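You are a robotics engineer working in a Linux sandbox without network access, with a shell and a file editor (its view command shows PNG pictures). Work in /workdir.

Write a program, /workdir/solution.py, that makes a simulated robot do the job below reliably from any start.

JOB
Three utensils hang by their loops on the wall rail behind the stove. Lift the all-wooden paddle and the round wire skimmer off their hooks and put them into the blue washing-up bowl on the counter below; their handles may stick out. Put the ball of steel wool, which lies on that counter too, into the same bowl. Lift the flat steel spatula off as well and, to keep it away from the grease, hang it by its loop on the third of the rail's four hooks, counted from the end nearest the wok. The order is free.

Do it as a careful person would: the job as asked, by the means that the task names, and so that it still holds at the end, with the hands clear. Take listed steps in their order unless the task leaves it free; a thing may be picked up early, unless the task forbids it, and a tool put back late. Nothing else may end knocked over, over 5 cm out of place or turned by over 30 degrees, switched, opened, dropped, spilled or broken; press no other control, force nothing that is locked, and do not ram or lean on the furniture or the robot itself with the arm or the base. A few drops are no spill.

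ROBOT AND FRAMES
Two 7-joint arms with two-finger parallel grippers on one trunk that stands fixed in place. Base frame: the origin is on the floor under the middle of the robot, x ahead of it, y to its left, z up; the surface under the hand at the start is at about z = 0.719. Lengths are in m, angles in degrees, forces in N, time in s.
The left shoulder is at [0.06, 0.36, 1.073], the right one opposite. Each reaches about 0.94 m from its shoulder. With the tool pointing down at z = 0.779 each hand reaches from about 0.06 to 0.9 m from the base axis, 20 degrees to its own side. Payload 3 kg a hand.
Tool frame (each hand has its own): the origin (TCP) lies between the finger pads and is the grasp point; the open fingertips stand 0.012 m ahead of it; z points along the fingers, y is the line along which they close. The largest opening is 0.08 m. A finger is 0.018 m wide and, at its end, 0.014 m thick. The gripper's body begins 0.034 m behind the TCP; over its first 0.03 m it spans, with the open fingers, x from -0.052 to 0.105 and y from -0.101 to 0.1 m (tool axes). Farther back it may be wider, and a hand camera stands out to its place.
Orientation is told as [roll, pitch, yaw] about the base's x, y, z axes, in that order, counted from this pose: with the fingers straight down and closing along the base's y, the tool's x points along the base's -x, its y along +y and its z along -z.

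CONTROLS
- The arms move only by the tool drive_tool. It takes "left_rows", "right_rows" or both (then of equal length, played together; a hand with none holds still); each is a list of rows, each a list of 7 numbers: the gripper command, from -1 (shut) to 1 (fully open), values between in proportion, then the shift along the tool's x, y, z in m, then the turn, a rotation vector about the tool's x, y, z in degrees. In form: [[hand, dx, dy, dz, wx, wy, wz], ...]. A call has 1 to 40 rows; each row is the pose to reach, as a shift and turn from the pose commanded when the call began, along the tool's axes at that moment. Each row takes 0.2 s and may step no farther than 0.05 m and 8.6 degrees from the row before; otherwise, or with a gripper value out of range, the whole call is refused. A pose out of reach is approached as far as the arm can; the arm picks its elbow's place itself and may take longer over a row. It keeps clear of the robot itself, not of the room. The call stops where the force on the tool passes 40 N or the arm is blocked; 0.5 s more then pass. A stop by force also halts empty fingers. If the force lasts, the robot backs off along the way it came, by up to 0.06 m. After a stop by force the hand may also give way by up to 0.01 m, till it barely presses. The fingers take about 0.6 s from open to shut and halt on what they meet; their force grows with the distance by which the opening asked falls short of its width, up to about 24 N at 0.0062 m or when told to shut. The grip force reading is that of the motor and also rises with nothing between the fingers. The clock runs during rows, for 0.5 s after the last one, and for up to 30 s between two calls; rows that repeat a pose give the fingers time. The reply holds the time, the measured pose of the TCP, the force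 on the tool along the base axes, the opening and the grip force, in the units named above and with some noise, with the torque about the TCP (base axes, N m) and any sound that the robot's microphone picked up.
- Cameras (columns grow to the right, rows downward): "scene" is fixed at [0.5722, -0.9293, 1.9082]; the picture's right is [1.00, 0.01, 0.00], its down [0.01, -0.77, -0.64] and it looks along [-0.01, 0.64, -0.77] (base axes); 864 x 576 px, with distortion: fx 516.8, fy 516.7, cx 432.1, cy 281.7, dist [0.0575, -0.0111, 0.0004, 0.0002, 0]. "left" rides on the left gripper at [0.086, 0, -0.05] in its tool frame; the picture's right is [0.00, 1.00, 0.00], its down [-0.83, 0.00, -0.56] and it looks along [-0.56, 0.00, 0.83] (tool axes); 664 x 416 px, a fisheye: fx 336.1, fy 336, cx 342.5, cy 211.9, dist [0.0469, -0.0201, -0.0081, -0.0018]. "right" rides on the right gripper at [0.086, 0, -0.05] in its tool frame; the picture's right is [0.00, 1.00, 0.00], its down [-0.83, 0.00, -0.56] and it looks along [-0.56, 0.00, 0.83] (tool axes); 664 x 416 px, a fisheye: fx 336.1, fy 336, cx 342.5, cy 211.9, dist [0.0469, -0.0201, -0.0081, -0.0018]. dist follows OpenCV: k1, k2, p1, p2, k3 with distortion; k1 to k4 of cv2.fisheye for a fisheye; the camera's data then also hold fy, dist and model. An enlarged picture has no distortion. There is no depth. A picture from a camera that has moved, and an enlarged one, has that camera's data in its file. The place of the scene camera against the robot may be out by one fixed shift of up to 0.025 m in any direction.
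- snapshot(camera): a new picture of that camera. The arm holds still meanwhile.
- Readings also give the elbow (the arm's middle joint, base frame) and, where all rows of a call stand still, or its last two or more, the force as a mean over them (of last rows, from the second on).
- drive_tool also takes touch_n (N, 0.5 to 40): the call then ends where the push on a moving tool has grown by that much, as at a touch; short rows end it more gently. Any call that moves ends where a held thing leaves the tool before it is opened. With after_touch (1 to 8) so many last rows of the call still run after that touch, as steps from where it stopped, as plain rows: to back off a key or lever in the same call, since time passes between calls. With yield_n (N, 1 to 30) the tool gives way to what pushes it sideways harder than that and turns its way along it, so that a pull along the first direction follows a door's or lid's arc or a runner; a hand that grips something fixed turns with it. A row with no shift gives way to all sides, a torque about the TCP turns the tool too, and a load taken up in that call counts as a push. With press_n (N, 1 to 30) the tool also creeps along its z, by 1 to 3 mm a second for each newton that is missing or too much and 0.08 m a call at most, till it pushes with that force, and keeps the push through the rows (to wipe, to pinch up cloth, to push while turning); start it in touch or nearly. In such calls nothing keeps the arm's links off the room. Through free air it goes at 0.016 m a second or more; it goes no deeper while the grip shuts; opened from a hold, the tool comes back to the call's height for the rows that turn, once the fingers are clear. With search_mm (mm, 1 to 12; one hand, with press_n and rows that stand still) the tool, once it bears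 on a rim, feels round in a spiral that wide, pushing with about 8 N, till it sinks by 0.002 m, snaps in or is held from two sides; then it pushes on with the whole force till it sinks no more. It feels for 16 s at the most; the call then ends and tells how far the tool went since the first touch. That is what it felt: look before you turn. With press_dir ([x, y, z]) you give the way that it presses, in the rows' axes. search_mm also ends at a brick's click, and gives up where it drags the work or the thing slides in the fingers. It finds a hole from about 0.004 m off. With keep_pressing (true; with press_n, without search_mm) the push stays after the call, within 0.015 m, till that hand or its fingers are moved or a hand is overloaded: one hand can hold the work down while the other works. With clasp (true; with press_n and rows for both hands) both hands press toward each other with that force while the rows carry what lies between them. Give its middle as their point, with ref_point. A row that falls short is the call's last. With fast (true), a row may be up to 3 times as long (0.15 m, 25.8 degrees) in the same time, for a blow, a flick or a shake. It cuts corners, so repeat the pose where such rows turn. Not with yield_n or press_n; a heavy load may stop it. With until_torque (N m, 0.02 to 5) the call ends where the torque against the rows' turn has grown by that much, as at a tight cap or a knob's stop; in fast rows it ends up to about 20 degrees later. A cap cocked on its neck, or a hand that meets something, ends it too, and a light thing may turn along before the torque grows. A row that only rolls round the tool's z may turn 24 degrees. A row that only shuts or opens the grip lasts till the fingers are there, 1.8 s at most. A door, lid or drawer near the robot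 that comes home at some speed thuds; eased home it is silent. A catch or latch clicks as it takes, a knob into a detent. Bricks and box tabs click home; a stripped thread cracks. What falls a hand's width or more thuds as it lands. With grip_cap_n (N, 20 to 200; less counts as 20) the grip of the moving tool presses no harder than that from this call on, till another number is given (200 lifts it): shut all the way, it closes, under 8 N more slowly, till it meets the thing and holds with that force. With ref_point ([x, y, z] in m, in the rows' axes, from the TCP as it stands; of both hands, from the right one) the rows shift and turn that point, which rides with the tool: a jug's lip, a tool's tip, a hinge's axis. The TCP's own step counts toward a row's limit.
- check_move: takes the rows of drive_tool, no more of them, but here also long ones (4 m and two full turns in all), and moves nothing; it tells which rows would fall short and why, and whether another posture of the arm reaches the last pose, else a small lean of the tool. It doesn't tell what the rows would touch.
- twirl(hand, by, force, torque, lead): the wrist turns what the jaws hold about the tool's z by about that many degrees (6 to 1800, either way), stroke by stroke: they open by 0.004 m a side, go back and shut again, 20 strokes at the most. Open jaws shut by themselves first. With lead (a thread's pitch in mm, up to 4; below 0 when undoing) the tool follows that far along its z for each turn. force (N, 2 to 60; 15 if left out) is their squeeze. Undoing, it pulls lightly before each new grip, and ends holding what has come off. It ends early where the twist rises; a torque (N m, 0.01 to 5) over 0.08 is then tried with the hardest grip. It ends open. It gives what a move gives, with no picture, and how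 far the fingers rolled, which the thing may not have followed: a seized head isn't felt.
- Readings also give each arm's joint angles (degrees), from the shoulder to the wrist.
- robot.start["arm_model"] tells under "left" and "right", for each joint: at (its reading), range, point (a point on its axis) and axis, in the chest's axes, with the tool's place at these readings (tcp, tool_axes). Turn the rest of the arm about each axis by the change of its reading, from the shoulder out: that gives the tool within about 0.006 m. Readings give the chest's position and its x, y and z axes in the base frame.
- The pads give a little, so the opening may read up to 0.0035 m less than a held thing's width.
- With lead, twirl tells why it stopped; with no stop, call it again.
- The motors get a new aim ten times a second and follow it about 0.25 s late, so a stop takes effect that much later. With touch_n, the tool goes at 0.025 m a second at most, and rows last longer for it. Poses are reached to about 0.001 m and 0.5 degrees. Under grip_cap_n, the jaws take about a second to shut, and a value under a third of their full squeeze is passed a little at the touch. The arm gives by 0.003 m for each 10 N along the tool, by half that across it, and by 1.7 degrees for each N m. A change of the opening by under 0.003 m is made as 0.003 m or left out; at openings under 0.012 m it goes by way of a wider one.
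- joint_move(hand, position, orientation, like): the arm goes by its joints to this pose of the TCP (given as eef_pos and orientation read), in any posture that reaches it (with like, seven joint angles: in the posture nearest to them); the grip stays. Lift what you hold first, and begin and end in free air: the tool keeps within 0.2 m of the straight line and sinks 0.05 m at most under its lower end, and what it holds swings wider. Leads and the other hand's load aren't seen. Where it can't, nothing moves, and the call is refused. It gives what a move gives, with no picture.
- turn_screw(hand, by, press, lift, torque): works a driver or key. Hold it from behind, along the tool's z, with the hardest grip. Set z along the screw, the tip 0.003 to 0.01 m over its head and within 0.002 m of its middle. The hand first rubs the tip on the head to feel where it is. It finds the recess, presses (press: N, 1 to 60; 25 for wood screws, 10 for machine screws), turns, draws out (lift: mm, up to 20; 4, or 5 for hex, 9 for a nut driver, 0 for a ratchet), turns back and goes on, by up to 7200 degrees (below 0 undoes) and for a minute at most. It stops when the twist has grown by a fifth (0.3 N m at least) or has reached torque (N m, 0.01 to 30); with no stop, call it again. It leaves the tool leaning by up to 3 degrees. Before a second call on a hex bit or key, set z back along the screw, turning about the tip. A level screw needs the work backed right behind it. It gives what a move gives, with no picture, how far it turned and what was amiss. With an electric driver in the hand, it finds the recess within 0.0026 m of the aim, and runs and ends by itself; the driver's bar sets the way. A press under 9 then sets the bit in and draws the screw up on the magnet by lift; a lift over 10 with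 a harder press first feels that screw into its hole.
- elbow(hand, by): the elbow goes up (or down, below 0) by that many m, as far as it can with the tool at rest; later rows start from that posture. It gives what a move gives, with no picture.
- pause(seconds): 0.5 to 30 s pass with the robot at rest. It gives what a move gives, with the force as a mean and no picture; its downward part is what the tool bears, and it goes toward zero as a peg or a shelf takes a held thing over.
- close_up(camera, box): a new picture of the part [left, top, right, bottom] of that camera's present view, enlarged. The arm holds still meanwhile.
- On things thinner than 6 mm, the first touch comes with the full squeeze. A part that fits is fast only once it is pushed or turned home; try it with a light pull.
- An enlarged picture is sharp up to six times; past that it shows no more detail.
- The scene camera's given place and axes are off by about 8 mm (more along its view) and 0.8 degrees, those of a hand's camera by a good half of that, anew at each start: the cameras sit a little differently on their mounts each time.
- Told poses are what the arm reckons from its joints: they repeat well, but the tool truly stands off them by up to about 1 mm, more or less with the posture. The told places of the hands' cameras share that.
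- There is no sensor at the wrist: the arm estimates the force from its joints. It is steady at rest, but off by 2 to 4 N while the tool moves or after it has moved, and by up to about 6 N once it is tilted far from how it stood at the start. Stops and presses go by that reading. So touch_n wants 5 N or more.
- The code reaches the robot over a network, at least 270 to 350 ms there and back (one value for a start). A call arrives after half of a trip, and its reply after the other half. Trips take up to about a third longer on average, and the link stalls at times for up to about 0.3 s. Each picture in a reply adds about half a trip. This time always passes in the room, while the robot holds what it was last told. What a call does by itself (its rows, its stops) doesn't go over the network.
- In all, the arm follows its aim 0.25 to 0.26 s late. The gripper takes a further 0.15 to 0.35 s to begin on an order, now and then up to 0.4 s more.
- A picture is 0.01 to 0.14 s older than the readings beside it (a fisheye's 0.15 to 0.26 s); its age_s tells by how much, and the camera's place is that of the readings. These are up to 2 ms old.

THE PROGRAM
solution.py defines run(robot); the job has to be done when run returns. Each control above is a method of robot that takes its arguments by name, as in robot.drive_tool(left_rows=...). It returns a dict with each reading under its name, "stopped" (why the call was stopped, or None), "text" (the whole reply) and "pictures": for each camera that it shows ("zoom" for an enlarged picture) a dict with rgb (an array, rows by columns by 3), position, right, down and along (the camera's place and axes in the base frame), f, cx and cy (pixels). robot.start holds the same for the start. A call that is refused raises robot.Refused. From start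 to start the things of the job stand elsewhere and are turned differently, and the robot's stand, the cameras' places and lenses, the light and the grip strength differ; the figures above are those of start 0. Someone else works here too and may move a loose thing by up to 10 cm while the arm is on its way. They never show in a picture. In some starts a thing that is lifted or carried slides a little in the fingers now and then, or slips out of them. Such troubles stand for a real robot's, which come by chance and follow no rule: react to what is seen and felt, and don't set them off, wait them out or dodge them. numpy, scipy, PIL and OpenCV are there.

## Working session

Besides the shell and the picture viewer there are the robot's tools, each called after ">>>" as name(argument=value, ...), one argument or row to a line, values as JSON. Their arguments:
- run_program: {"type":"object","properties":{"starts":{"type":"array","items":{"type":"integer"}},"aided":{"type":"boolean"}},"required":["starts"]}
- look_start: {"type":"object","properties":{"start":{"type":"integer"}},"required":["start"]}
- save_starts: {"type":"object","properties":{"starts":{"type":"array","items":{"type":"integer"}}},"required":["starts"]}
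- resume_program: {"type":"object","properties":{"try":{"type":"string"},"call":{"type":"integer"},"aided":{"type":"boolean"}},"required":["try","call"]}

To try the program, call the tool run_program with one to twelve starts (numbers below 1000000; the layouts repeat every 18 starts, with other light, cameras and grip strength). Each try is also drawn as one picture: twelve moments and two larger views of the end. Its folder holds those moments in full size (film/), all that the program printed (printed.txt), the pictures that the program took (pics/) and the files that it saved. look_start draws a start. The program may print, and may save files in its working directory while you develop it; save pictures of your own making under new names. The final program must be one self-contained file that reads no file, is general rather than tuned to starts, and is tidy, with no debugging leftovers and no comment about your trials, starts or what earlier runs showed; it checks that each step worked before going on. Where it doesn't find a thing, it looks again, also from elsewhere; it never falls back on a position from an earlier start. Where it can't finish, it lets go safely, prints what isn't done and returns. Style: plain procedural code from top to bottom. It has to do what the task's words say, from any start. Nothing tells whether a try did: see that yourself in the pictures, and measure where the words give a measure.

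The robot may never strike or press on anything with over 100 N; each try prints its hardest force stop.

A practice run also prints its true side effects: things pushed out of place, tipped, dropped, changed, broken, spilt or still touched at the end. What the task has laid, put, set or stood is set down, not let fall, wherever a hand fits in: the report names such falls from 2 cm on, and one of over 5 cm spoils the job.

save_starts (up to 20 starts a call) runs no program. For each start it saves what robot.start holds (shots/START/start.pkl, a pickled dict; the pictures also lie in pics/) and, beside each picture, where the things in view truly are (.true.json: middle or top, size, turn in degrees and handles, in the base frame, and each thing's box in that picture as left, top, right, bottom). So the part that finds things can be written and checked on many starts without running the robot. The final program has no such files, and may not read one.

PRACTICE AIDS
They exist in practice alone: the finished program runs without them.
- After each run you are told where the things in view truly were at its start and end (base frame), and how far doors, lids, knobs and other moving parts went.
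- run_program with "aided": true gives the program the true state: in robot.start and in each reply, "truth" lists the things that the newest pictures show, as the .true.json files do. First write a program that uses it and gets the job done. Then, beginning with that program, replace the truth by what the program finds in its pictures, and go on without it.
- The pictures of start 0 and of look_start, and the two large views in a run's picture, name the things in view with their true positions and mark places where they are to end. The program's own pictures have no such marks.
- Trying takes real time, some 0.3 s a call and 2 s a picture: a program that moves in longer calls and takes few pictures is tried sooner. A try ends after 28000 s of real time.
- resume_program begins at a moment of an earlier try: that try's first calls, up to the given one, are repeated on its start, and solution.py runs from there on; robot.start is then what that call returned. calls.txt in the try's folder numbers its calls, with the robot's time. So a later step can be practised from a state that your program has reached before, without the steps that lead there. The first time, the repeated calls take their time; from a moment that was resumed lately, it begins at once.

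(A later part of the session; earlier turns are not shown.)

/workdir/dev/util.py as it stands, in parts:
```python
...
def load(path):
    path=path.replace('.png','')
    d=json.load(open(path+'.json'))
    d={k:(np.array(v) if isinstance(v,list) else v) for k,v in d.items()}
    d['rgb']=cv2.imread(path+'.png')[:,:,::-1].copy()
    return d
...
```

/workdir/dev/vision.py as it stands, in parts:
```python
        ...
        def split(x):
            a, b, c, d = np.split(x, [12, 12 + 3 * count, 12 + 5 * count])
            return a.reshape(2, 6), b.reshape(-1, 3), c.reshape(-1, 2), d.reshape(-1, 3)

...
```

```bash
cd /workdir; cat dev/vision.py; cat dev/t1.py; cat dev/util.py; cat dev/kin.py; cat dev/showshots.py; cat dev/sheet.py
```

```text
import cv2
import numpy as np
from scipy.optimize import least_squares
from scipy.spatial.transform import Rotation

UP = np.array([0.0, 0.0, 1.0])
COUNTER_Z = 0.719
HANDLE_RADIUS, HANDLE_LENGTH = 0.0093, 0.116
LOOP_OVER_HANDLE = 0.014
mount = {"left": np.zeros(6), "right": np.zeros(6), "scene": np.zeros(6)}


def unit(v):
    return v / np.linalg.norm(v, axis=-1, keepdims=True)


def turn(axis, degrees):
    return Rotation.from_rotvec(np.asarray(axis) * degrees, degrees=True).as_matrix()


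def camera_pose(pic, error=None):
    error = mount[pic["camera"]] if error is None else error
    axes = np.array([pic["right"], pic["down"], pic["along"]])
    return pic["position"] + error[:3] @ axes, Rotation.from_rotvec(error[3:]).as_matrix() @ axes


def project(pic, points):
    eye, axes = camera_pose(pic)
    x, y, z = np.moveaxis((points - eye) @ axes.T, -1, 0)
    if pic.get("model") == "fisheye":
        r = np.hypot(x, y) + 1e-12
        angle = np.minimum(np.arctan2(r, z), 1.3)
        scale = angle * np.polyval([*pic["dist"][::-1], 1], angle ** 2) / r
    else:
        scale = 1 / np.maximum(z, 1e-6)
    return np.stack([pic["cx"] + pic["f"] * x * scale, pic["cy"] + pic.get("fy", pic["f"]) * y * scale], -1)


def sample(pic, image, points):
    uv = project(pic, points).clip(-9, 9999).astype(np.float32)
    flat = uv.reshape(-1, uv.shape[-2], 2)
    values = cv2.remap(image, flat, None, cv2.INTER_LINEAR, borderValue=(np.nan,) * 3)
    return values.reshape(uv.shape[:-1] + image.shape[2:])


def grid(origin, across, along, us, vs):
    return origin + us[None, :, None] * across + vs[:, None, None] * along


def colours(pic, blur=0.8):
    return cv2.GaussianBlur(pic["rgb"].astype(np.float32), (0, 0), blur)


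def tint(pic, a, b):
    rgb = colours(pic)
    return (rgb[..., a] - rgb[..., b]) / (rgb.sum(2) + 20)


def wood(pic):
    if "wood" not in pic:
        red = tint(pic, 0, 1)
        pic["wood"] = np.clip((red - np.median(red) - 0.015) / 0.07, 0, 1)
    return pic["wood"]


def find_edges(pic, mask, points, outward, reach):
    steps = np.linspace(-reach, reach, 49)
    line = points[:, None] + steps[None, :, None] * outward[:, None]
    pixel = 1e-3 / np.linalg.norm(project(pic, points + 1e-3 * outward) - project(pic, points), axis=-1).clip(1e-3)
    inside = sample(pic, mask, line)
    gain = np.cumsum(np.nan_to_num(inside) - 0.5, axis=1)
    rough = steps[gain.argmax(1)]
    fine = np.linspace(-3.5, 3.5, 29)
    line = points[:, None] + (rough[:, None] + fine * pixel[:, None])[..., None] * outward[:, None]
    inside = sample(pic, mask, line)
    good = (inside[:, 0] - inside[:, -1] > 0.4) & (np.abs(rough) < 0.97 * reach)
    rgb = np.nan_to_num(sample(pic, colours(pic, 0.5), line))
    change = np.linalg.norm(np.diff(rgb, axis=1), axis=2)
    change = np.maximum(change - 0.5 * change.max(1, keepdims=True), 0) + 1e-9
    offset = rough + pixel * (change @ (fine[1:] + fine[:-1]) / 2) / change.sum(1)
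    return points + offset[:, None] * outward, good


def wooden_bars(pic):
    eye = camera_pose(pic)[0]
    plane = grid(eye + [0.5, 0, 0], np.array([0, 1, 0]), -UP, np.arange(-0.6, 0.6, 0.002), np.arange(-0.4, 0.3, 0.002))
    mask = (sample(pic, wood(pic), plane) > 0.5).astype(np.uint8)
    mask = cv2.morphologyEx(mask, cv2.MORPH_OPEN, np.ones((35, 3), np.uint8))
    count, labels, stats, _ = cv2.connectedComponentsWithStats(mask)
    tops = []
    for k in range(1, count):
        row = stats[k, cv2.CC_STAT_TOP]
        columns = np.nonzero(labels[row + 10] == k)[0]
        if 3 <= len(columns) <= 25 and row > 0:
            tops.append((stats[k, cv2.CC_STAT_AREA], plane[row, columns].mean(0)))
    tops = [top for _, top in sorted(tops, key=lambda t: -t[0])[:3]]
    return eye, [unit(top - eye) for top in sorted(tops, key=lambda t: -t[1])]


def meet(eyes, rays):
    across = [np.eye(3) - np.outer(ray, ray) for ray in rays]
    point = np.linalg.solve(sum(across), sum(m @ eye for m, eye in zip(across, eyes)))
    return point, max(np.linalg.norm(m @ (point - eye)) for m, eye in zip(across, eyes))


def handle_edges(pic, top, axis, reach):
    eye = camera_pose(pic)[0]
    side = unit(np.cross(axis, top - eye))
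    back = np.cross(side, axis)
    back *= np.sign(back @ (top - eye))
    depth = np.tile(np.linspace(0.01, HANDLE_LENGTH - 0.01, 20), 2)
    outward = np.repeat([side, -side], 20, axis=0)
    offset = outward * HANDLE_RADIUS
    tangent = np.tile(axis, (40, 1))
    arc = np.radians(np.linspace(-45, 45, 8))[:, None]
    rim = back * np.sign((eye - top) @ axis)
    depth = np.r_[depth, np.zeros(8)]
    offset = np.r_[offset, HANDLE_RADIUS * (np.cos(arc) * rim + np.sin(arc) * side)]
    tangent = np.r_[tangent, np.cos(arc) * side - np.sin(arc) * rim]
    outward = np.r_[outward, np.tile(unit(np.cross(side, top - eye)) * np.sign(np.cross(side, top - eye) @ axis), (8, 1))]
    found, good = find_edges(pic, wood(pic), top - depth[:, None] * axis + offset, outward, reach)
    normal = unit(np.cross(tangent, found - eye))
    return depth[good], offset[good], normal[good]


def robust(r):
    return r / (1 + r * r / 4) ** 0.35


def fit_handles(pics, tops):
    cameras = ["right", "left"]
    tops, leans, shifts = np.array(tops), np.zeros((len(tops), 2)), np.zeros((len(pics), 3))
    count = len(tops)
    for reach in (0.012, 0.006, 0.003):
        seen = []
        for v, pic in enumerate(pics):
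            axes = camera_pose(pic)[1]
            parts = [handle_edges(pic, top, unit(np.r_[lean, 1]), reach) for top, lean in zip(tops, leans)]
            which = np.concatenate([np.full(len(part[0]), h) for h, part in enumerate(parts)])
            depth, offset, normal = (np.concatenate(column) for column in zip(*parts))
            noise = 0.0002 + 0.6 * np.linalg.norm(tops[which] - pic["position"], axis=1) / pic["f"]
            seen.append((which, depth, offset, normal @ axes.T, noise))

        def split(x):
            a, b, c, d = np.split(x, [12, 12 + 3 * count, 12 + 5 * count])
            return a.reshape(2, 6), b.reshape(-1, 3), c.reshape(-1, 2), d.reshape(-1, 3)

        def misfit(x):
            errors, tops, leans, shifts = split(x)
            ups = np.c_[leans, np.ones(count)]
            out = [(errors / np.repeat([0.003, 0.005], 3)).ravel(), leans.ravel() / 0.01, shifts.ravel() / 0.0003]
            for pic, shift, (which, depth, offset, normal, noise) in zip(pics, shifts, seen):
                eye, axes = camera_pose(pic, errors[cameras.index(pic["camera"])])
                points = tops[which] - depth[:, None] * ups[which] + offset - eye - shift
                out.append(0.5 * robust((points * (normal @ axes)).sum(1) / noise))
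            return np.concatenate(out)

        guess = np.r_[mount["right"], mount["left"], tops.ravel(), leans.ravel(), shifts.ravel()]
        fit = least_squares(misfit, guess, x_scale=1e-3, max_nfev=15)
        (mount["right"], mount["left"]), tops, leans, shifts = split(fit.x)
    return tops, leans, shifts, [np.bincount(s[0], minlength=count) for s in seen], np.sqrt(np.mean(fit.fun ** 2))
import pickle,sys,time,glob
import vision as V
from vision import *
np.set_printoptions(precision=1,suppress=True,linewidth=200)
def loadrun(d):
    st,SH=pickle.load(open(d+'/shots.pkl','rb'))
    for s in SH: s[1]['camera']='left' if s[0].startswith('left') else 'right'
    for c,p in st['pictures'].items(): p['camera']=c
    return st,SH
def T(st,n):
    for o in st['truth']:
        if n in o['name']: return o
if __name__=='__main__':
  cal={}
  for d in ['../runs/007_start1']+sorted(glob.glob('../runs/008_start*')):
    st,SH=loadrun(d); mount['left']=np.zeros(6); mount['right']=np.zeros(6)
    g=lambda t:[s[1] for s in SH if s[0]==t]
    t0=time.time()
    bars=[wooden_bars(p) for p in g('survey')]
    pts=[meet([b[0] for b in bars],[b[1][k] for b in bars]) for k in range(3)]
    c=np.array(T(st,'paddle')['centre']); true=np.array([[c[0],c[1]+0.13*k,1.363] for k in (2,1,0)])
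    tops,leans,shifts,n,rms=fit_handles(g('survey')+g('fine')+g('leftzoom0'),[p[0] for p in pts])
    print(d[8:],'coarse',(np.array([p[0] for p in pts])-true).mean(0)*1e3,round(max(p[1] for p in pts)*1e3,1),'fine',((tops-true)*1e3).ravel(),'lean',np.degrees(leans).ravel(),'cam',mount['right'][:3]*1e3,np.degrees(mount['right'][3:]),'n',np.sum(n,0),'rms %.2f sh %.1f t %.1f'%(rms,abs(shifts).max()*1e3,time.time()-t0))
    cal[d]=(dict(mount),tops,leans)
  pickle.dump(cal,open('cal.pkl','wb'))
import json, numpy as np, cv2
from lib import *
np.set_printoptions(precision=4,suppress=True,linewidth=200)
def load(path):
    path=path.replace('.png','')
    d=json.load(open(path+'.json'))
    d={k:(np.array(v) if isinstance(v,list) else v) for k,v in d.items()}
    d['rgb']=cv2.imread(path+'.png')[:,:,::-1].copy()
    return d
def tri(obs):
    A=np.zeros((3,3)); b=np.zeros(3)
    for pic,uv in obs:
        d=rays(pic,uv)[0]; M=np.eye(3)-np.outer(d,d); A+=M; b+=M@pic['position']
    P=np.linalg.solve(A,b)
    return P,[round(1000*np.linalg.norm(np.cross(rays(p,uv)[0],P-p['position'])),1) for p,uv in obs]
def onplane(pic,uv,ax,val):
    d=rays(pic,uv); return pic['position']+d*((val-pic['position'][ax])/d[:,ax])[:,None]
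import numpy as np, pickle
from scipy.spatial.transform import Rotation as Rot
from scipy.optimize import least_squares
from lib import ori
d=pickle.load(open('/workdir/shots/0/start.pkl','rb'))
AM=d['arm_model']; CH=np.array([0,0,1.073])
def fk(q,hand='right'):
    m=AM[hand]; R=np.eye(3); t=np.zeros(3); pts=[]
    for i in range(7):
        p=np.array(m['point'][i]); a=np.array(m['axis'][i]); a=a/np.linalg.norm(a)
        pts.append(R@p+t+CH)
        Ri=Rot.from_rotvec(a*np.radians(q[i]-m['at'][i])).as_matrix()
        t=t+R@(p-Ri@p); R=R@Ri
    return R@np.array(m['tcp'])+t+CH, R@np.array(m['tool_axes']).T, np.array(pts)
def ik(p,R,q0=None,hand='right',w=0.0005):
    m=AM[hand]; rg=np.array(m['range']); q0=np.array(m['at'] if q0 is None else q0,float)
    def f(q):
        a,A,_=fk(q,hand)
        return np.r_[(a-p)*100,Rot.from_matrix(R.T@A).as_rotvec(degrees=True)*0.5,(q-q0)*w]
    s=least_squares(f,np.clip(q0,rg[:,0]+.1,rg[:,1]-.1),bounds=(rg[:,0],rg[:,1]))
    e=f(s.x); return s.x,np.linalg.norm(e[:3])*10,np.linalg.norm(e[3:6])*2
if __name__=='__main__':
    np.set_printoptions(precision=3,suppress=True,linewidth=200)
    print(fk([-8.0, -23.8, 6.3, 160.2, -6.2, -26.5, 7.3]))
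    for p,o in [([.96,-.16,1.31],(0,-90,0)),([.96,-.42,1.31],(0,-90,0)),([.86,-.11,1.31],(0,-90,0)),([.7,-.3,1.31],(0,-90,0)),([.6,-.3,1.31],(0,-90,0)),([.55,-.3,1.31],(0,-90,0)),([.31,-.28,.74],(0,0,0)),([.34,-.56,.74],(0,0,0)),([.37,0,.74],(0,0,0)),([.75,-.43,.88],(0,-35,0)),([.63,-.55,.88],(0,-35,-90)),([.63,-.3,.88],(0,-35,90)),([.5,-.43,.88],(0,-35,180))]:
        q,e1,e2=ik(np.array(p),ori(*o)); print(p,o,q.round(0),round(e1,1),round(e2,1),fk(q)[2][3],fk(q)[2][5])
import sys,pickle,numpy as np,cv2
st,SH=pickle.load(open(sys.argv[1]+'/shots.pkl','rb'))
sel=[s for s in SH if len(sys.argv)<4 or any(s[0].startswith(t) for t in sys.argv[3:])]
h=int(sys.argv[2]); ims=[]
for s in sel:
    im=s[1]['rgb'][:,:,::-1]; im=cv2.resize(im,(round(im.shape[1]*h/im.shape[0]),h),interpolation=cv2.INTER_AREA)
    c=np.zeros((h,round(664*h/416),3),np.uint8); c[:,:im.shape[1]]=im[:,:c.shape[1]]
    cv2.putText(c,s[0],(5,15),0,0.5,(0,255,255),1); ims.append(c)
n=3 if len(ims)<10 else 4
while len(ims)%n: ims.append(ims[0]*0)
cv2.imwrite('/workdir/pics/a.png',np.vstack([np.hstack(ims[i:i+n]) for i in range(0,len(ims),n)]))
import sys
from PIL import Image, ImageDraw
out, cols, h = sys.argv[1], int(sys.argv[2]), int(sys.argv[3])
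ims = [Image.open(f).convert('RGB') for f in sys.argv[4:]]
ims = [i.resize((round(i.width*h/i.height), h), Image.LANCZOS) for i in ims]
w = max(i.width for i in ims)
W = Image.new('RGB', (cols*w, -(-len(ims)//cols)*h))
for k, i in enumerate(ims):
    ImageDraw.Draw(i).text((3,3), '/'.join(sys.argv[4+k].split('/')[-3::2])[-40:], fill=(255,255,0))
    W.paste(i, (k%cols*w, k//cols*h))
W.save(out)
```

```bash
cd /workdir/dev; python showshots.py ../runs/008_start3 300; python -c "
import pickle
st,SH=pickle.load(open('../runs/008_start3/shots.pkl','rb'))
print([s[0] for s in SH])
for o in st['truth']: print(o)
print({k:(v if k!='rgb' else v.shape) for k,v in st['pictures']['scene'].items()})
"
```

```text
['left0', 'leftzoom0', 'survey', 'survey', 'fine', 'fine', 'fine', 'fine', 'counter', 'above', 'prewool', 'bowl wool', 'laid wool', 'far paddle', 'pre paddle', 'held paddle', 'bowl paddle', 'laid paddle', 'far skimmer', 'pre skimmer', 'held skimmer', 'bowl skimmer', 'laid skimmer', 'far spatula', 'pre spatula', 'held spatula', 'front', 'left1', 'leftzoom1', 'end', 'left2', 'leftzoom2']
{'name': 'wooden rice paddle', 'centre': [0.958, -0.42, 1.222], 'size': [0.071, 0.019, 0.334], 'yaw': -90.0, 'tilt': 0, 'foot_top_z': [1.055, 1.389]}
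{'name': 'washing up bowl', 'centre': [0.67, -0.361, 0.794], 'size': [0.36, 0.32, 0.15], 'yaw': 0.0, 'tilt': 0, 'foot_top_z': [0.719, 0.869]}
{'name': 'noodle skimmer', 'centre': [0.959, -0.29, 1.21], 'size': [0.108, 0.024, 0.358], 'yaw': -90.0, 'tilt': 1, 'foot_top_z': [1.031, 1.389]}
{'name': 'steel scourer', 'centre': [0.437, -0.111, 0.737], 'size': [0.074, 0.074, 0.035], 'yaw': 17.0, 'tilt': 0, 'foot_top_z': [0.719, 0.754]}
{'name': 'wok spatula', 'centre': [0.958, -0.16, 1.217], 'size': [0.088, 0.019, 0.344], 'yaw': -90.0, 'tilt': 0, 'foot_top_z': [1.045, 1.389]}
{'name': 'utensil peg three', 'top': [0.958, -0.42, 1.383], 'size': [0.008, 0.05], 'yaw': -90.0}
{'position': array([0.7328, 0.317 , 1.9001]), 'right': array([-0.978 ,  0.2085,  0.    ]), 'down': array([ 0.1502,  0.7044, -0.6938]), 'along': array([-0.1447, -0.6785, -0.7202]), 'f': 575.0, 'cx': 432.1, 'cy': 281.7, 'fy': 574.9, 'dist': array([ 0.0575, -0.0111,  0.0004,  0.0002,  0.    ]), 'model': 'radial', 'age_s': 0.064, 'rgb': (576, 864, 3)}
```

View /workdir/pics/a.png

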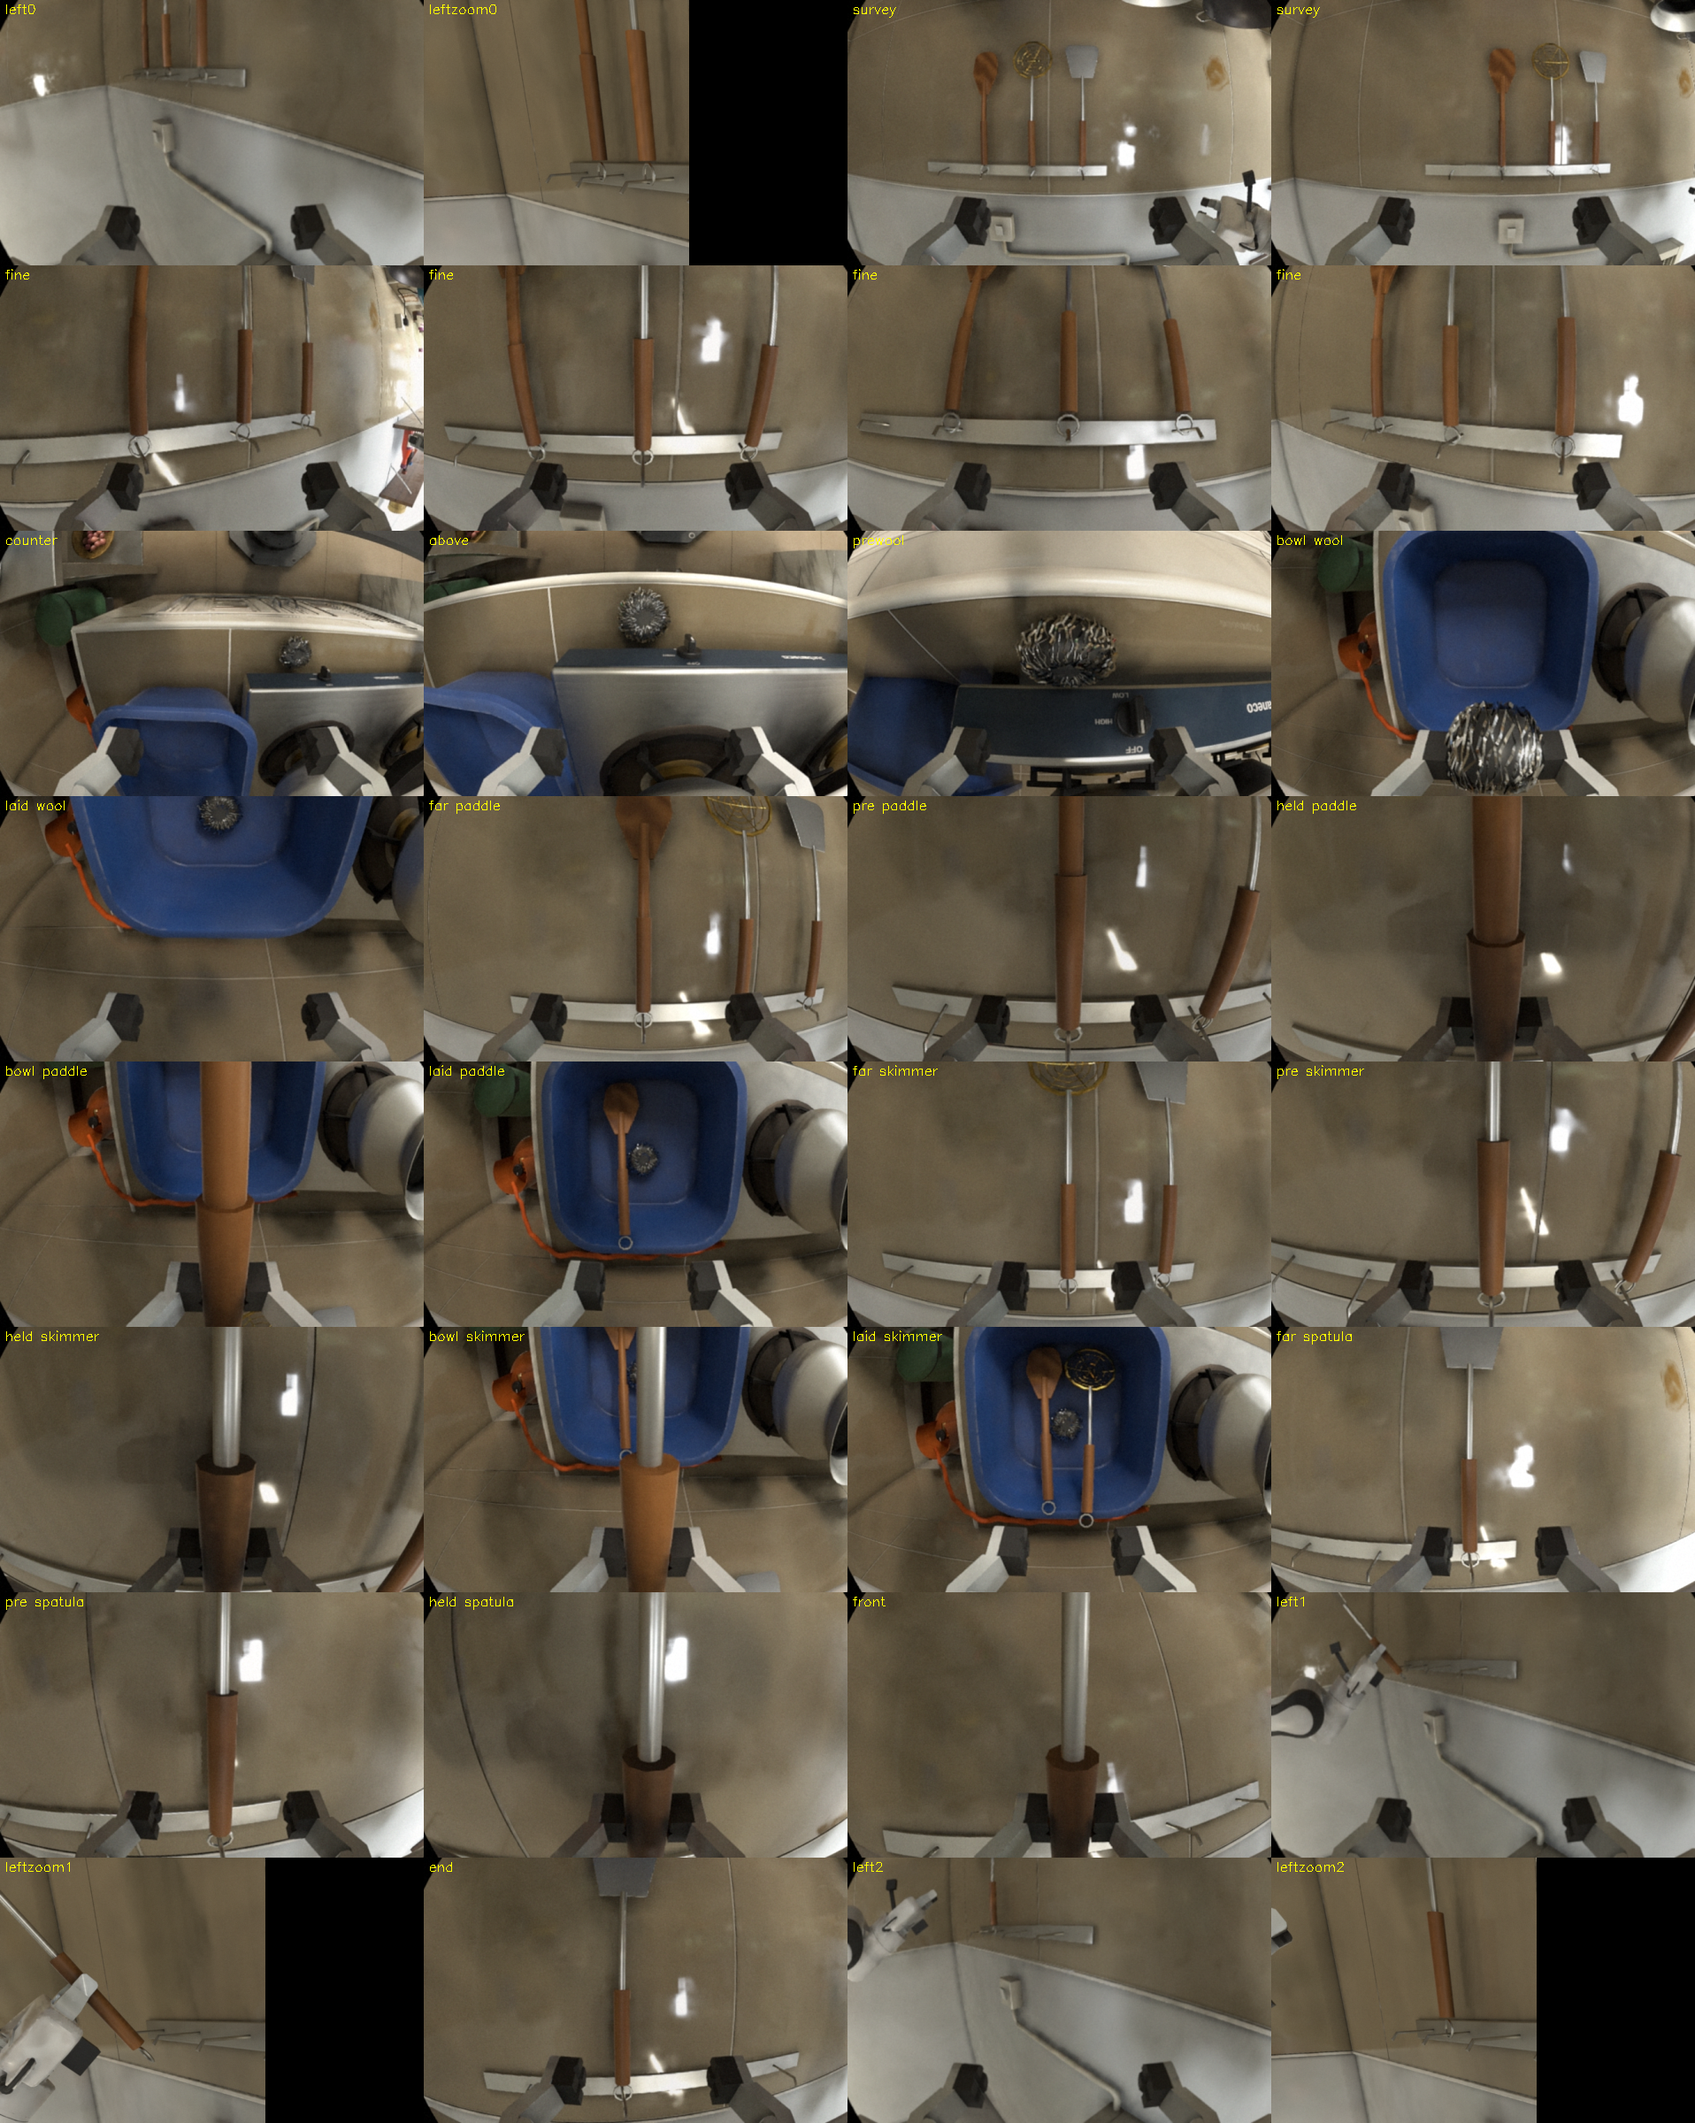

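View /workdir/start0/pics/000_scene.png

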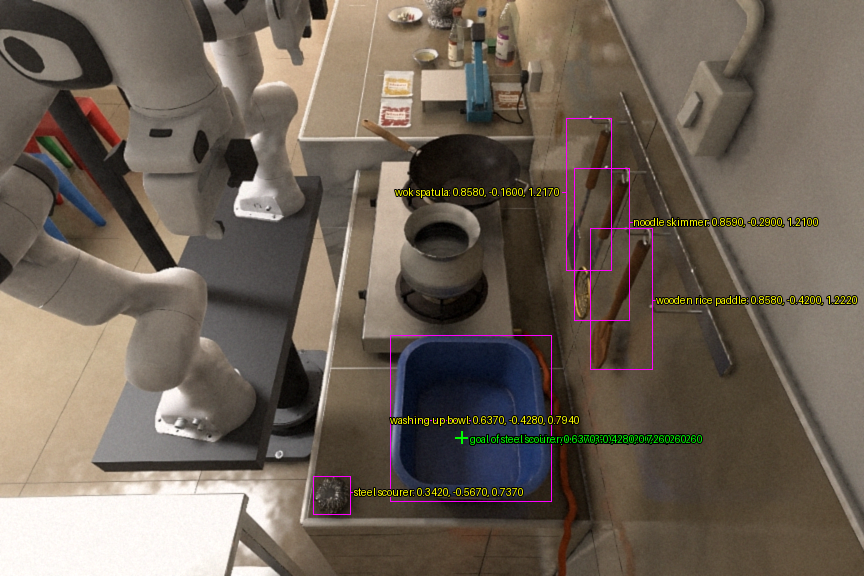

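```bash
cd /workdir/dev; cat > lay.py <<'E'
import pickle,json,glob,numpy as np
def things(k):
    T={}
    for f in glob.glob(f'/workdir/shots/{k}/pics/*.true.json'):
        d=json.load(open(f)); d=d if isinstance(d,list) else d.get('things',d)
        for o in d: T[o['name']]=o
    return T
if __name__=='__main__':
  for k in range(18):
    T=things(k); g=lambda n:[o for m,o in T.items() if n in m][0]
    try:
        p=g('paddle')['centre']; b=g('bowl'); s=g('scourer')['centre']
    except IndexError: print(k,list(T)); continue
    a=np.radians(b['yaw']); d=np.array(s[:2])-b['centre'][:2]; l=np.abs([d@[np.cos(a),np.sin(a)],d@[-np.sin(a),np.cos(a)]])-[0.10,0.08]
    print(k,'x0',p[0],'y3',p[1],'scourer',s[:2],'to stove front %.3f, past its side %.3f'%(p[0]-0.479-s[0],s[1]-p[1]-0.205),'bowl',b['centre'][:2],b['yaw'],'rim dist %.3f'%(np.linalg.norm(np.maximum(l,0))-0.08))
E
python lay.py; cat ../runs/008_start6/log.txt | head -40
```

```text
0 x0 0.858 y3 -0.42 scourer [0.342, -0.567] to stove front 0.037, past its side -0.352 bowl [0.637, -0.428] -91.0 rim dist 0.137
1 x0 0.958 y3 -0.42 scourer [0.413, -0.401] to stove front 0.066, past its side -0.186 bowl [0.695, -0.44] -116.0 rim dist 0.111
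2 x0 0.908 y3 -0.37 scourer [0.374, -0.002] to stove front 0.055, past its side 0.163 bowl [0.657, -0.432] -10.0 rim dist 0.308
3 x0 0.958 y3 -0.42 scourer [0.437, -0.111] to stove front 0.042, past its side 0.104 bowl [0.67, -0.361] 0.0 rim dist 0.136
4 x0 0.908 y3 -0.37 scourer [0.375, -0.449] to stove front 0.054, past its side -0.284 bowl [0.637, -0.417] 99.0 rim dist 0.104
5 x0 0.908 y3 -0.37 scourer [0.39, -0.15] to stove front 0.039, past its side 0.015 bowl [0.627, -0.314] 179.0 rim dist 0.081
6 x0 0.858 y3 -0.37 scourer [0.334, -0.227] to stove front 0.045, past its side -0.062 bowl [0.585, -0.335] -2.0 rim dist 0.076
7 x0 0.858 y3 -0.42 scourer [0.312, -0.279] to stove front 0.067, past its side -0.064 bowl [0.57, -0.499] 0.0 rim dist 0.131
8 x0 0.858 y3 -0.37 scourer [0.367, -0.24] to stove front 0.012, past its side -0.075 bowl [0.633, -0.416] -98.0 rim dist 0.131
9 x0 0.858 y3 -0.42 scourer [0.319, -0.142] to stove front 0.060, past its side 0.073 bowl [0.627, -0.44] 4.0 rim dist 0.223
10 x0 0.858 y3 -0.42 scourer [0.318, -0.26] to stove front 0.061, past its side -0.045 bowl [0.584, -0.403] 81.0 rim dist 0.125
11 x0 0.908 y3 -0.37 scourer [0.374, -0.279] to stove front 0.055, past its side -0.114 bowl [0.657, -0.408] 11.0 rim dist 0.103
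12 x0 0.908 y3 -0.37 scourer [0.396, -0.116] to stove front 0.033, past its side 0.049 bowl [0.641, -0.406] 105.0 rim dist 0.177
13 x0 0.908 y3 -0.42 scourer [0.36, -0.27] to stove front 0.069, past its side -0.055 bowl [0.653, -0.426] 106.0 rim dist 0.126
14 x0 0.958 y3 -0.42 scourer [0.43, -0.455] to stove front 0.049, past its side -0.240 bowl [0.718, -0.422] -84.0 rim dist 0.130
15 x0 0.858 y3 -0.42 scourer [0.319, -0.178] to stove front 0.060, past its side 0.037 bowl [0.54, -0.472] -89.0 rim dist 0.160
16 x0 0.908 y3 -0.37 scourer [0.376, -0.338] to stove front 0.053, past its side -0.173 bowl [0.664, -0.331] 174.0 rim dist 0.106
17 x0 0.908 y3 -0.37 scourer [0.428, -0.31] to stove front 0.001, past its side -0.145 bowl [0.692, -0.382] 96.0 rim dist 0.095
left t 3.3 [0.6838, 0.136, 1.4327] [-0.2, -74.8, -49.8] F [0.6, 1.1, 0.3] T [-0.25, 0.2, -0.18] gap 0.0799 0.1 q [85.7, -12.4, -61.7, 98.8, 50.7, 27.5, -65.6] stop None
survey t 7.7 [0.4999, -0.2003, 1.3102] [-0.3, -58.2, 0.4] F [-2.3, 0.1, 1.1] T [-0.13, -0.08, 0.24] gap 0.0799 0.1 q [9.4, -41.3, 9.9, 143.3, -26.9, 24.0, 39.3] stop None
survey t 11.1 [0.4998, -0.4502, 1.3096] [0.4, -58.1, -0.3] F [-1.5, 2.9, -1.5] T [-0.23, -0.08, -0.12] gap 0.0799 0.1 q [-14.8, -44.7, 2.8, 146.5, 31.4, 23.6, -34.2] stop None
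fine t 14.2 [0.7116, -0.3581, 1.3554] [-0.5, -61.8, 30.4] F [-2.8, 1.7, 1.0] T [-0.15, 0.08, -0.06] gap 0.0799 0.0 q [42.8, -9.2, -42.7, 106.0, 44.4, 32.8, -60.3] stop None
fine t 17.2 [0.7248, -0.2398, 1.2966] [-0.3, -77.9, 0.5] F [-2.8, 1.6, 1.5] T [-0.17, 0.2, 0.15] gap 0.0799 0.0 q [51.1, 5.2, -29.8, 111.8, 59.9, -23.6, -50.3] stop None
fine t 21.2 [0.7365, -0.2404, 1.4515] [0.1, -35.2, -0.3] F [-0.5, 1.9, -0.8] T [-0.28, -0.01, -0.01] gap 0.0799 0.1 q [15.4, 17.4, -5.2, 50.5, -4.9, 77.6, 10.8] stop None
fine t 24.2 [0.7174, -0.1386, 1.3555] [0.3, -62.1, -20.5] F [-1.6, 2.9, 1.2] T [-0.28, -0.01, 0.12] gap 0.0799 0.0 q [63.1, 4.4, -39.7, 92.5, -53.7, 46.6, 70.1] stop None
over t 27.9 [0.3597, -0.2695, 1.0803] [0.0, 9.9, 0.1] F [2.4, 0.7, 0.1] T [0.03, 0.22, -0.05] gap 0.0799 0.1 q [-8.3, -39.7, 20.5, 150.0, 14.4, 78.4, 2.4] stop None
above t 31.1 [0.3542, -0.2266, 0.9603] [-0.3, 10.1, 0.1] F [2.0, 2.4, 0.1] T [-0.25, 0.14, 0.15] gap 0.0799 0.0 q [-16.0, -31.6, 40.8, 159.1, 26.9, 59.2, 1.7] stop None
       scourer [0.334, -0.227, 0.737] yaw 99.0 tilt 0 in hand [-0.0189  0.0005  0.2234]
-30 right hand would fall short: row 1 (row 1: joint 4 at its end (1 is at the shoulder); short by 0.074 m and 18.0 degrees; another posture of the arm reaches the last pose)
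-20 every row is in reach
pre t 35.7 [0.3034, -0.2271, 0.8171] [0.5, -20.2, -0.3] F [-1.6, 3.9, -0.7] T [-0.38, -0.25, -0.14] gap 0.0799 0.0 q [-38.1, -37.8, 108.9, 169.6, 119.7, 18.3, -43.0] stop None
       scourer [0.334, -0.227, 0.737] yaw 99.0 tilt 0 in hand [-0.0011 -0.0005  0.0857]
at t 40.3 [0.3305, -0.2273, 0.7415] [-0.1, -19.9, -0.2] F [-0.6, 1.5, 0.1] T [-0.21, -0.1, 0.0] gap 0.0799 0.1 q [-54.8, -57.9, 126.8, 159.9, 133.5, 32.3, -48.3] stop None
       scourer [0.334, -0.227, 0.737] yaw 99.0 tilt 0 in hand [-0.0018  0.0003  0.0054]
       scourer [0.334, -0.226, 0.737] yaw 101.0 tilt 3 in hand [-0.0017  0.0013  0.0059]
up t 46.3 [0.3253, -0.2273, 0.9164] [0.1, -4.7, -0.1] F [-0.8, 1.4, -1.1] T [-0.21, -0.05, -0.03] gap 0.0373 43.1 q [-70.6, 6.4, 103.9, 145.7, 163.9, -32.9, -133.4] stop None
       scourer [0.328, -0.226, 0.91] yaw 100.0 tilt 15 in hand [-0.0022  0.0013  0.0066]
       scourer [0.331, -0.23, 0.911] yaw 100.0 tilt 15 in hand [-0.0025  0.0005  0.0064]
   bowl [0.585, -0.335, 0.794] -2.0
       scourer [0.342, -0.234, 0.912] yaw 101.0 tilt 15 in hand [-0.0023  0.0012  0.0064]
in t 53.3 [0.3794, -0.2502, 0.8923] [0.5, -5.7, -0.2] F [0.6, 1.8, -1.6] T [-0.3, 0.04, -0.02] gap 0.0373 42.4 q [-42.2, 16.4, 71.9, 141.4, 145.6, -32.7, -122.5] stop stopped in row 12 (right hand): the force on the tool changed by as much as was asked; the commanded pose now lies on the row's line, as far along as the tool got
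       scourer [0.382, -0.249, 0.887] yaw 101.0 tilt 14 in hand [-0.0021  0.0012  0.0055]
       scourer [0.395, -0.252, 0.737] yaw 109.0 tilt 0 in hand [-0.     -0.0031  0.1561]
       scourer [0.395, -0.252, 0.737] yaw 109.0 tilt 0 in hand [0.0313 0.0046 0.1712]
pre t 63.4 [0.7996, -0.3697, 1.2998] [-0.6, -79.6, 0.8] F [-3.1, 1.6, 0.5] T [-0.25, 0.06, 0.07] gap 0.0597 0.2 q [-28.1, 13.8, 35.4, 106.0, 23.6, -19.3, -29.2] stop None
at t 66.8 [0.8579, -0.3702, 1.2905] [-0.5, -80.3, 0.1] F [-3.0, -0.6, 1.2] T [-0.19, 0.1, 0.2] gap 0.0597 0.2 q [-11.5, 23.9, 19.8, 90.6, 30.1, -16.7, -35.8] stop None
       paddle [0.858, -0.37, 1.222] yaw -90.0 tilt 0 in hand [0.0676 0.0003 0.0117]
off t 79.8 [0.7641, -0.3702, 1.3366] [0.1, -43.8, -0.2] F [-3.2, 2.1, -1.1] T [-0.11, -0.37, -0.05] gap 0.0182 44.3 q [25.1, 5.0, -27.4, 91.3, 4.8, 40.5, -3.5] stop None
       paddle [0.724, -0.369, 1.278] yaw -90.0 tilt 34 in hand [0.0695 0.001  0.0145]
look t 82.3 [0.6159, -0.3354, 1.1496] [-0.2, -0.4, 0.0] F [0.2, -0.3, -0.6] T [0.07, -0.1, -0.06] gap 0.0182 45.2 q [26.3, -1.3, -23.5, 108.4, -0.8, 72.5, 3.1] stop None
       paddle [0.547, -0.335, 1.13] yaw -90.0 tilt 74 in hand [0.069  0.0005 0.0191]
   bowl [0.588, -0.336, 0.794] -3.0
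       paddle [0.605, -0.377, 0.831] yaw -90.0 tilt 57 in hand [0.0678 0.0004 0.02  ]
in t 88.6 [0.6648, -0.3775, 0.8392] [-0.1, -16.1, -0.1] F [0.3, 1.6, 2.1] T [-0.25, 0.17, 0.04] gap 0.0182 45.1 q [14.9, 27.8, -14.0, 125.3, 25.3, 12.6, -20.5] stop None
       paddle [0.603, -0.377, 0.805] yaw -90.0 tilt 62 in hand [0.0689 0.0004 0.0157]
       paddle [0.602, -0.377, 0.8] yaw -90.0 tilt 64 in hand [ 0.0712 -0.      0.0195]
       paddle [0.602, -0.377, 0.8] yaw -90.0 tilt 64 in hand [-0.0668 -0.04    0.3135]
       bowl [0.588, -0.336, 0.794] yaw -3.0 tilt 0 in hand [-0.0549  0.0011  0.3226]
```

```bash
cd /workdir/dev; cat > multi.py <<'E'
import sys,pickle,numpy as np,cv2,glob
# multi.py 'glob' height cols tags...
h=int(sys.argv[2]); n=int(sys.argv[3]); ims=[]
for d in sorted(sum([glob.glob(g) for g in sys.argv[1].split()],[])):
    st,SH=pickle.load(open(d+'/shots.pkl','rb'))
    for s in SH:
        if s[0] in sys.argv[4:]:
            im=s[1]['rgb'][:,:,::-1]; im=cv2.resize(im,(round(im.shape[1]*h/im.shape[0]),h),interpolation=cv2.INTER_AREA)
            c=np.zeros((h,round(664*h/416),3),np.uint8); c[:,:im.shape[1]]=im[:,:c.shape[1]]
            cv2.putText(c,d.split('/')[-1]+' '+s[0],(5,15),0,0.5,(0,255,255),1); ims.append(c)
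while len(ims)%n: ims.append(ims[0]*0)
cv2.imwrite('/workdir/pics/a.png',np.vstack([np.hstack(ims[i:i+n]) for i in range(0,len(ims),n)]))
E
python multi.py '../runs/007* ../runs/008*' 280 4 counter above
```

```text
(no output)
```

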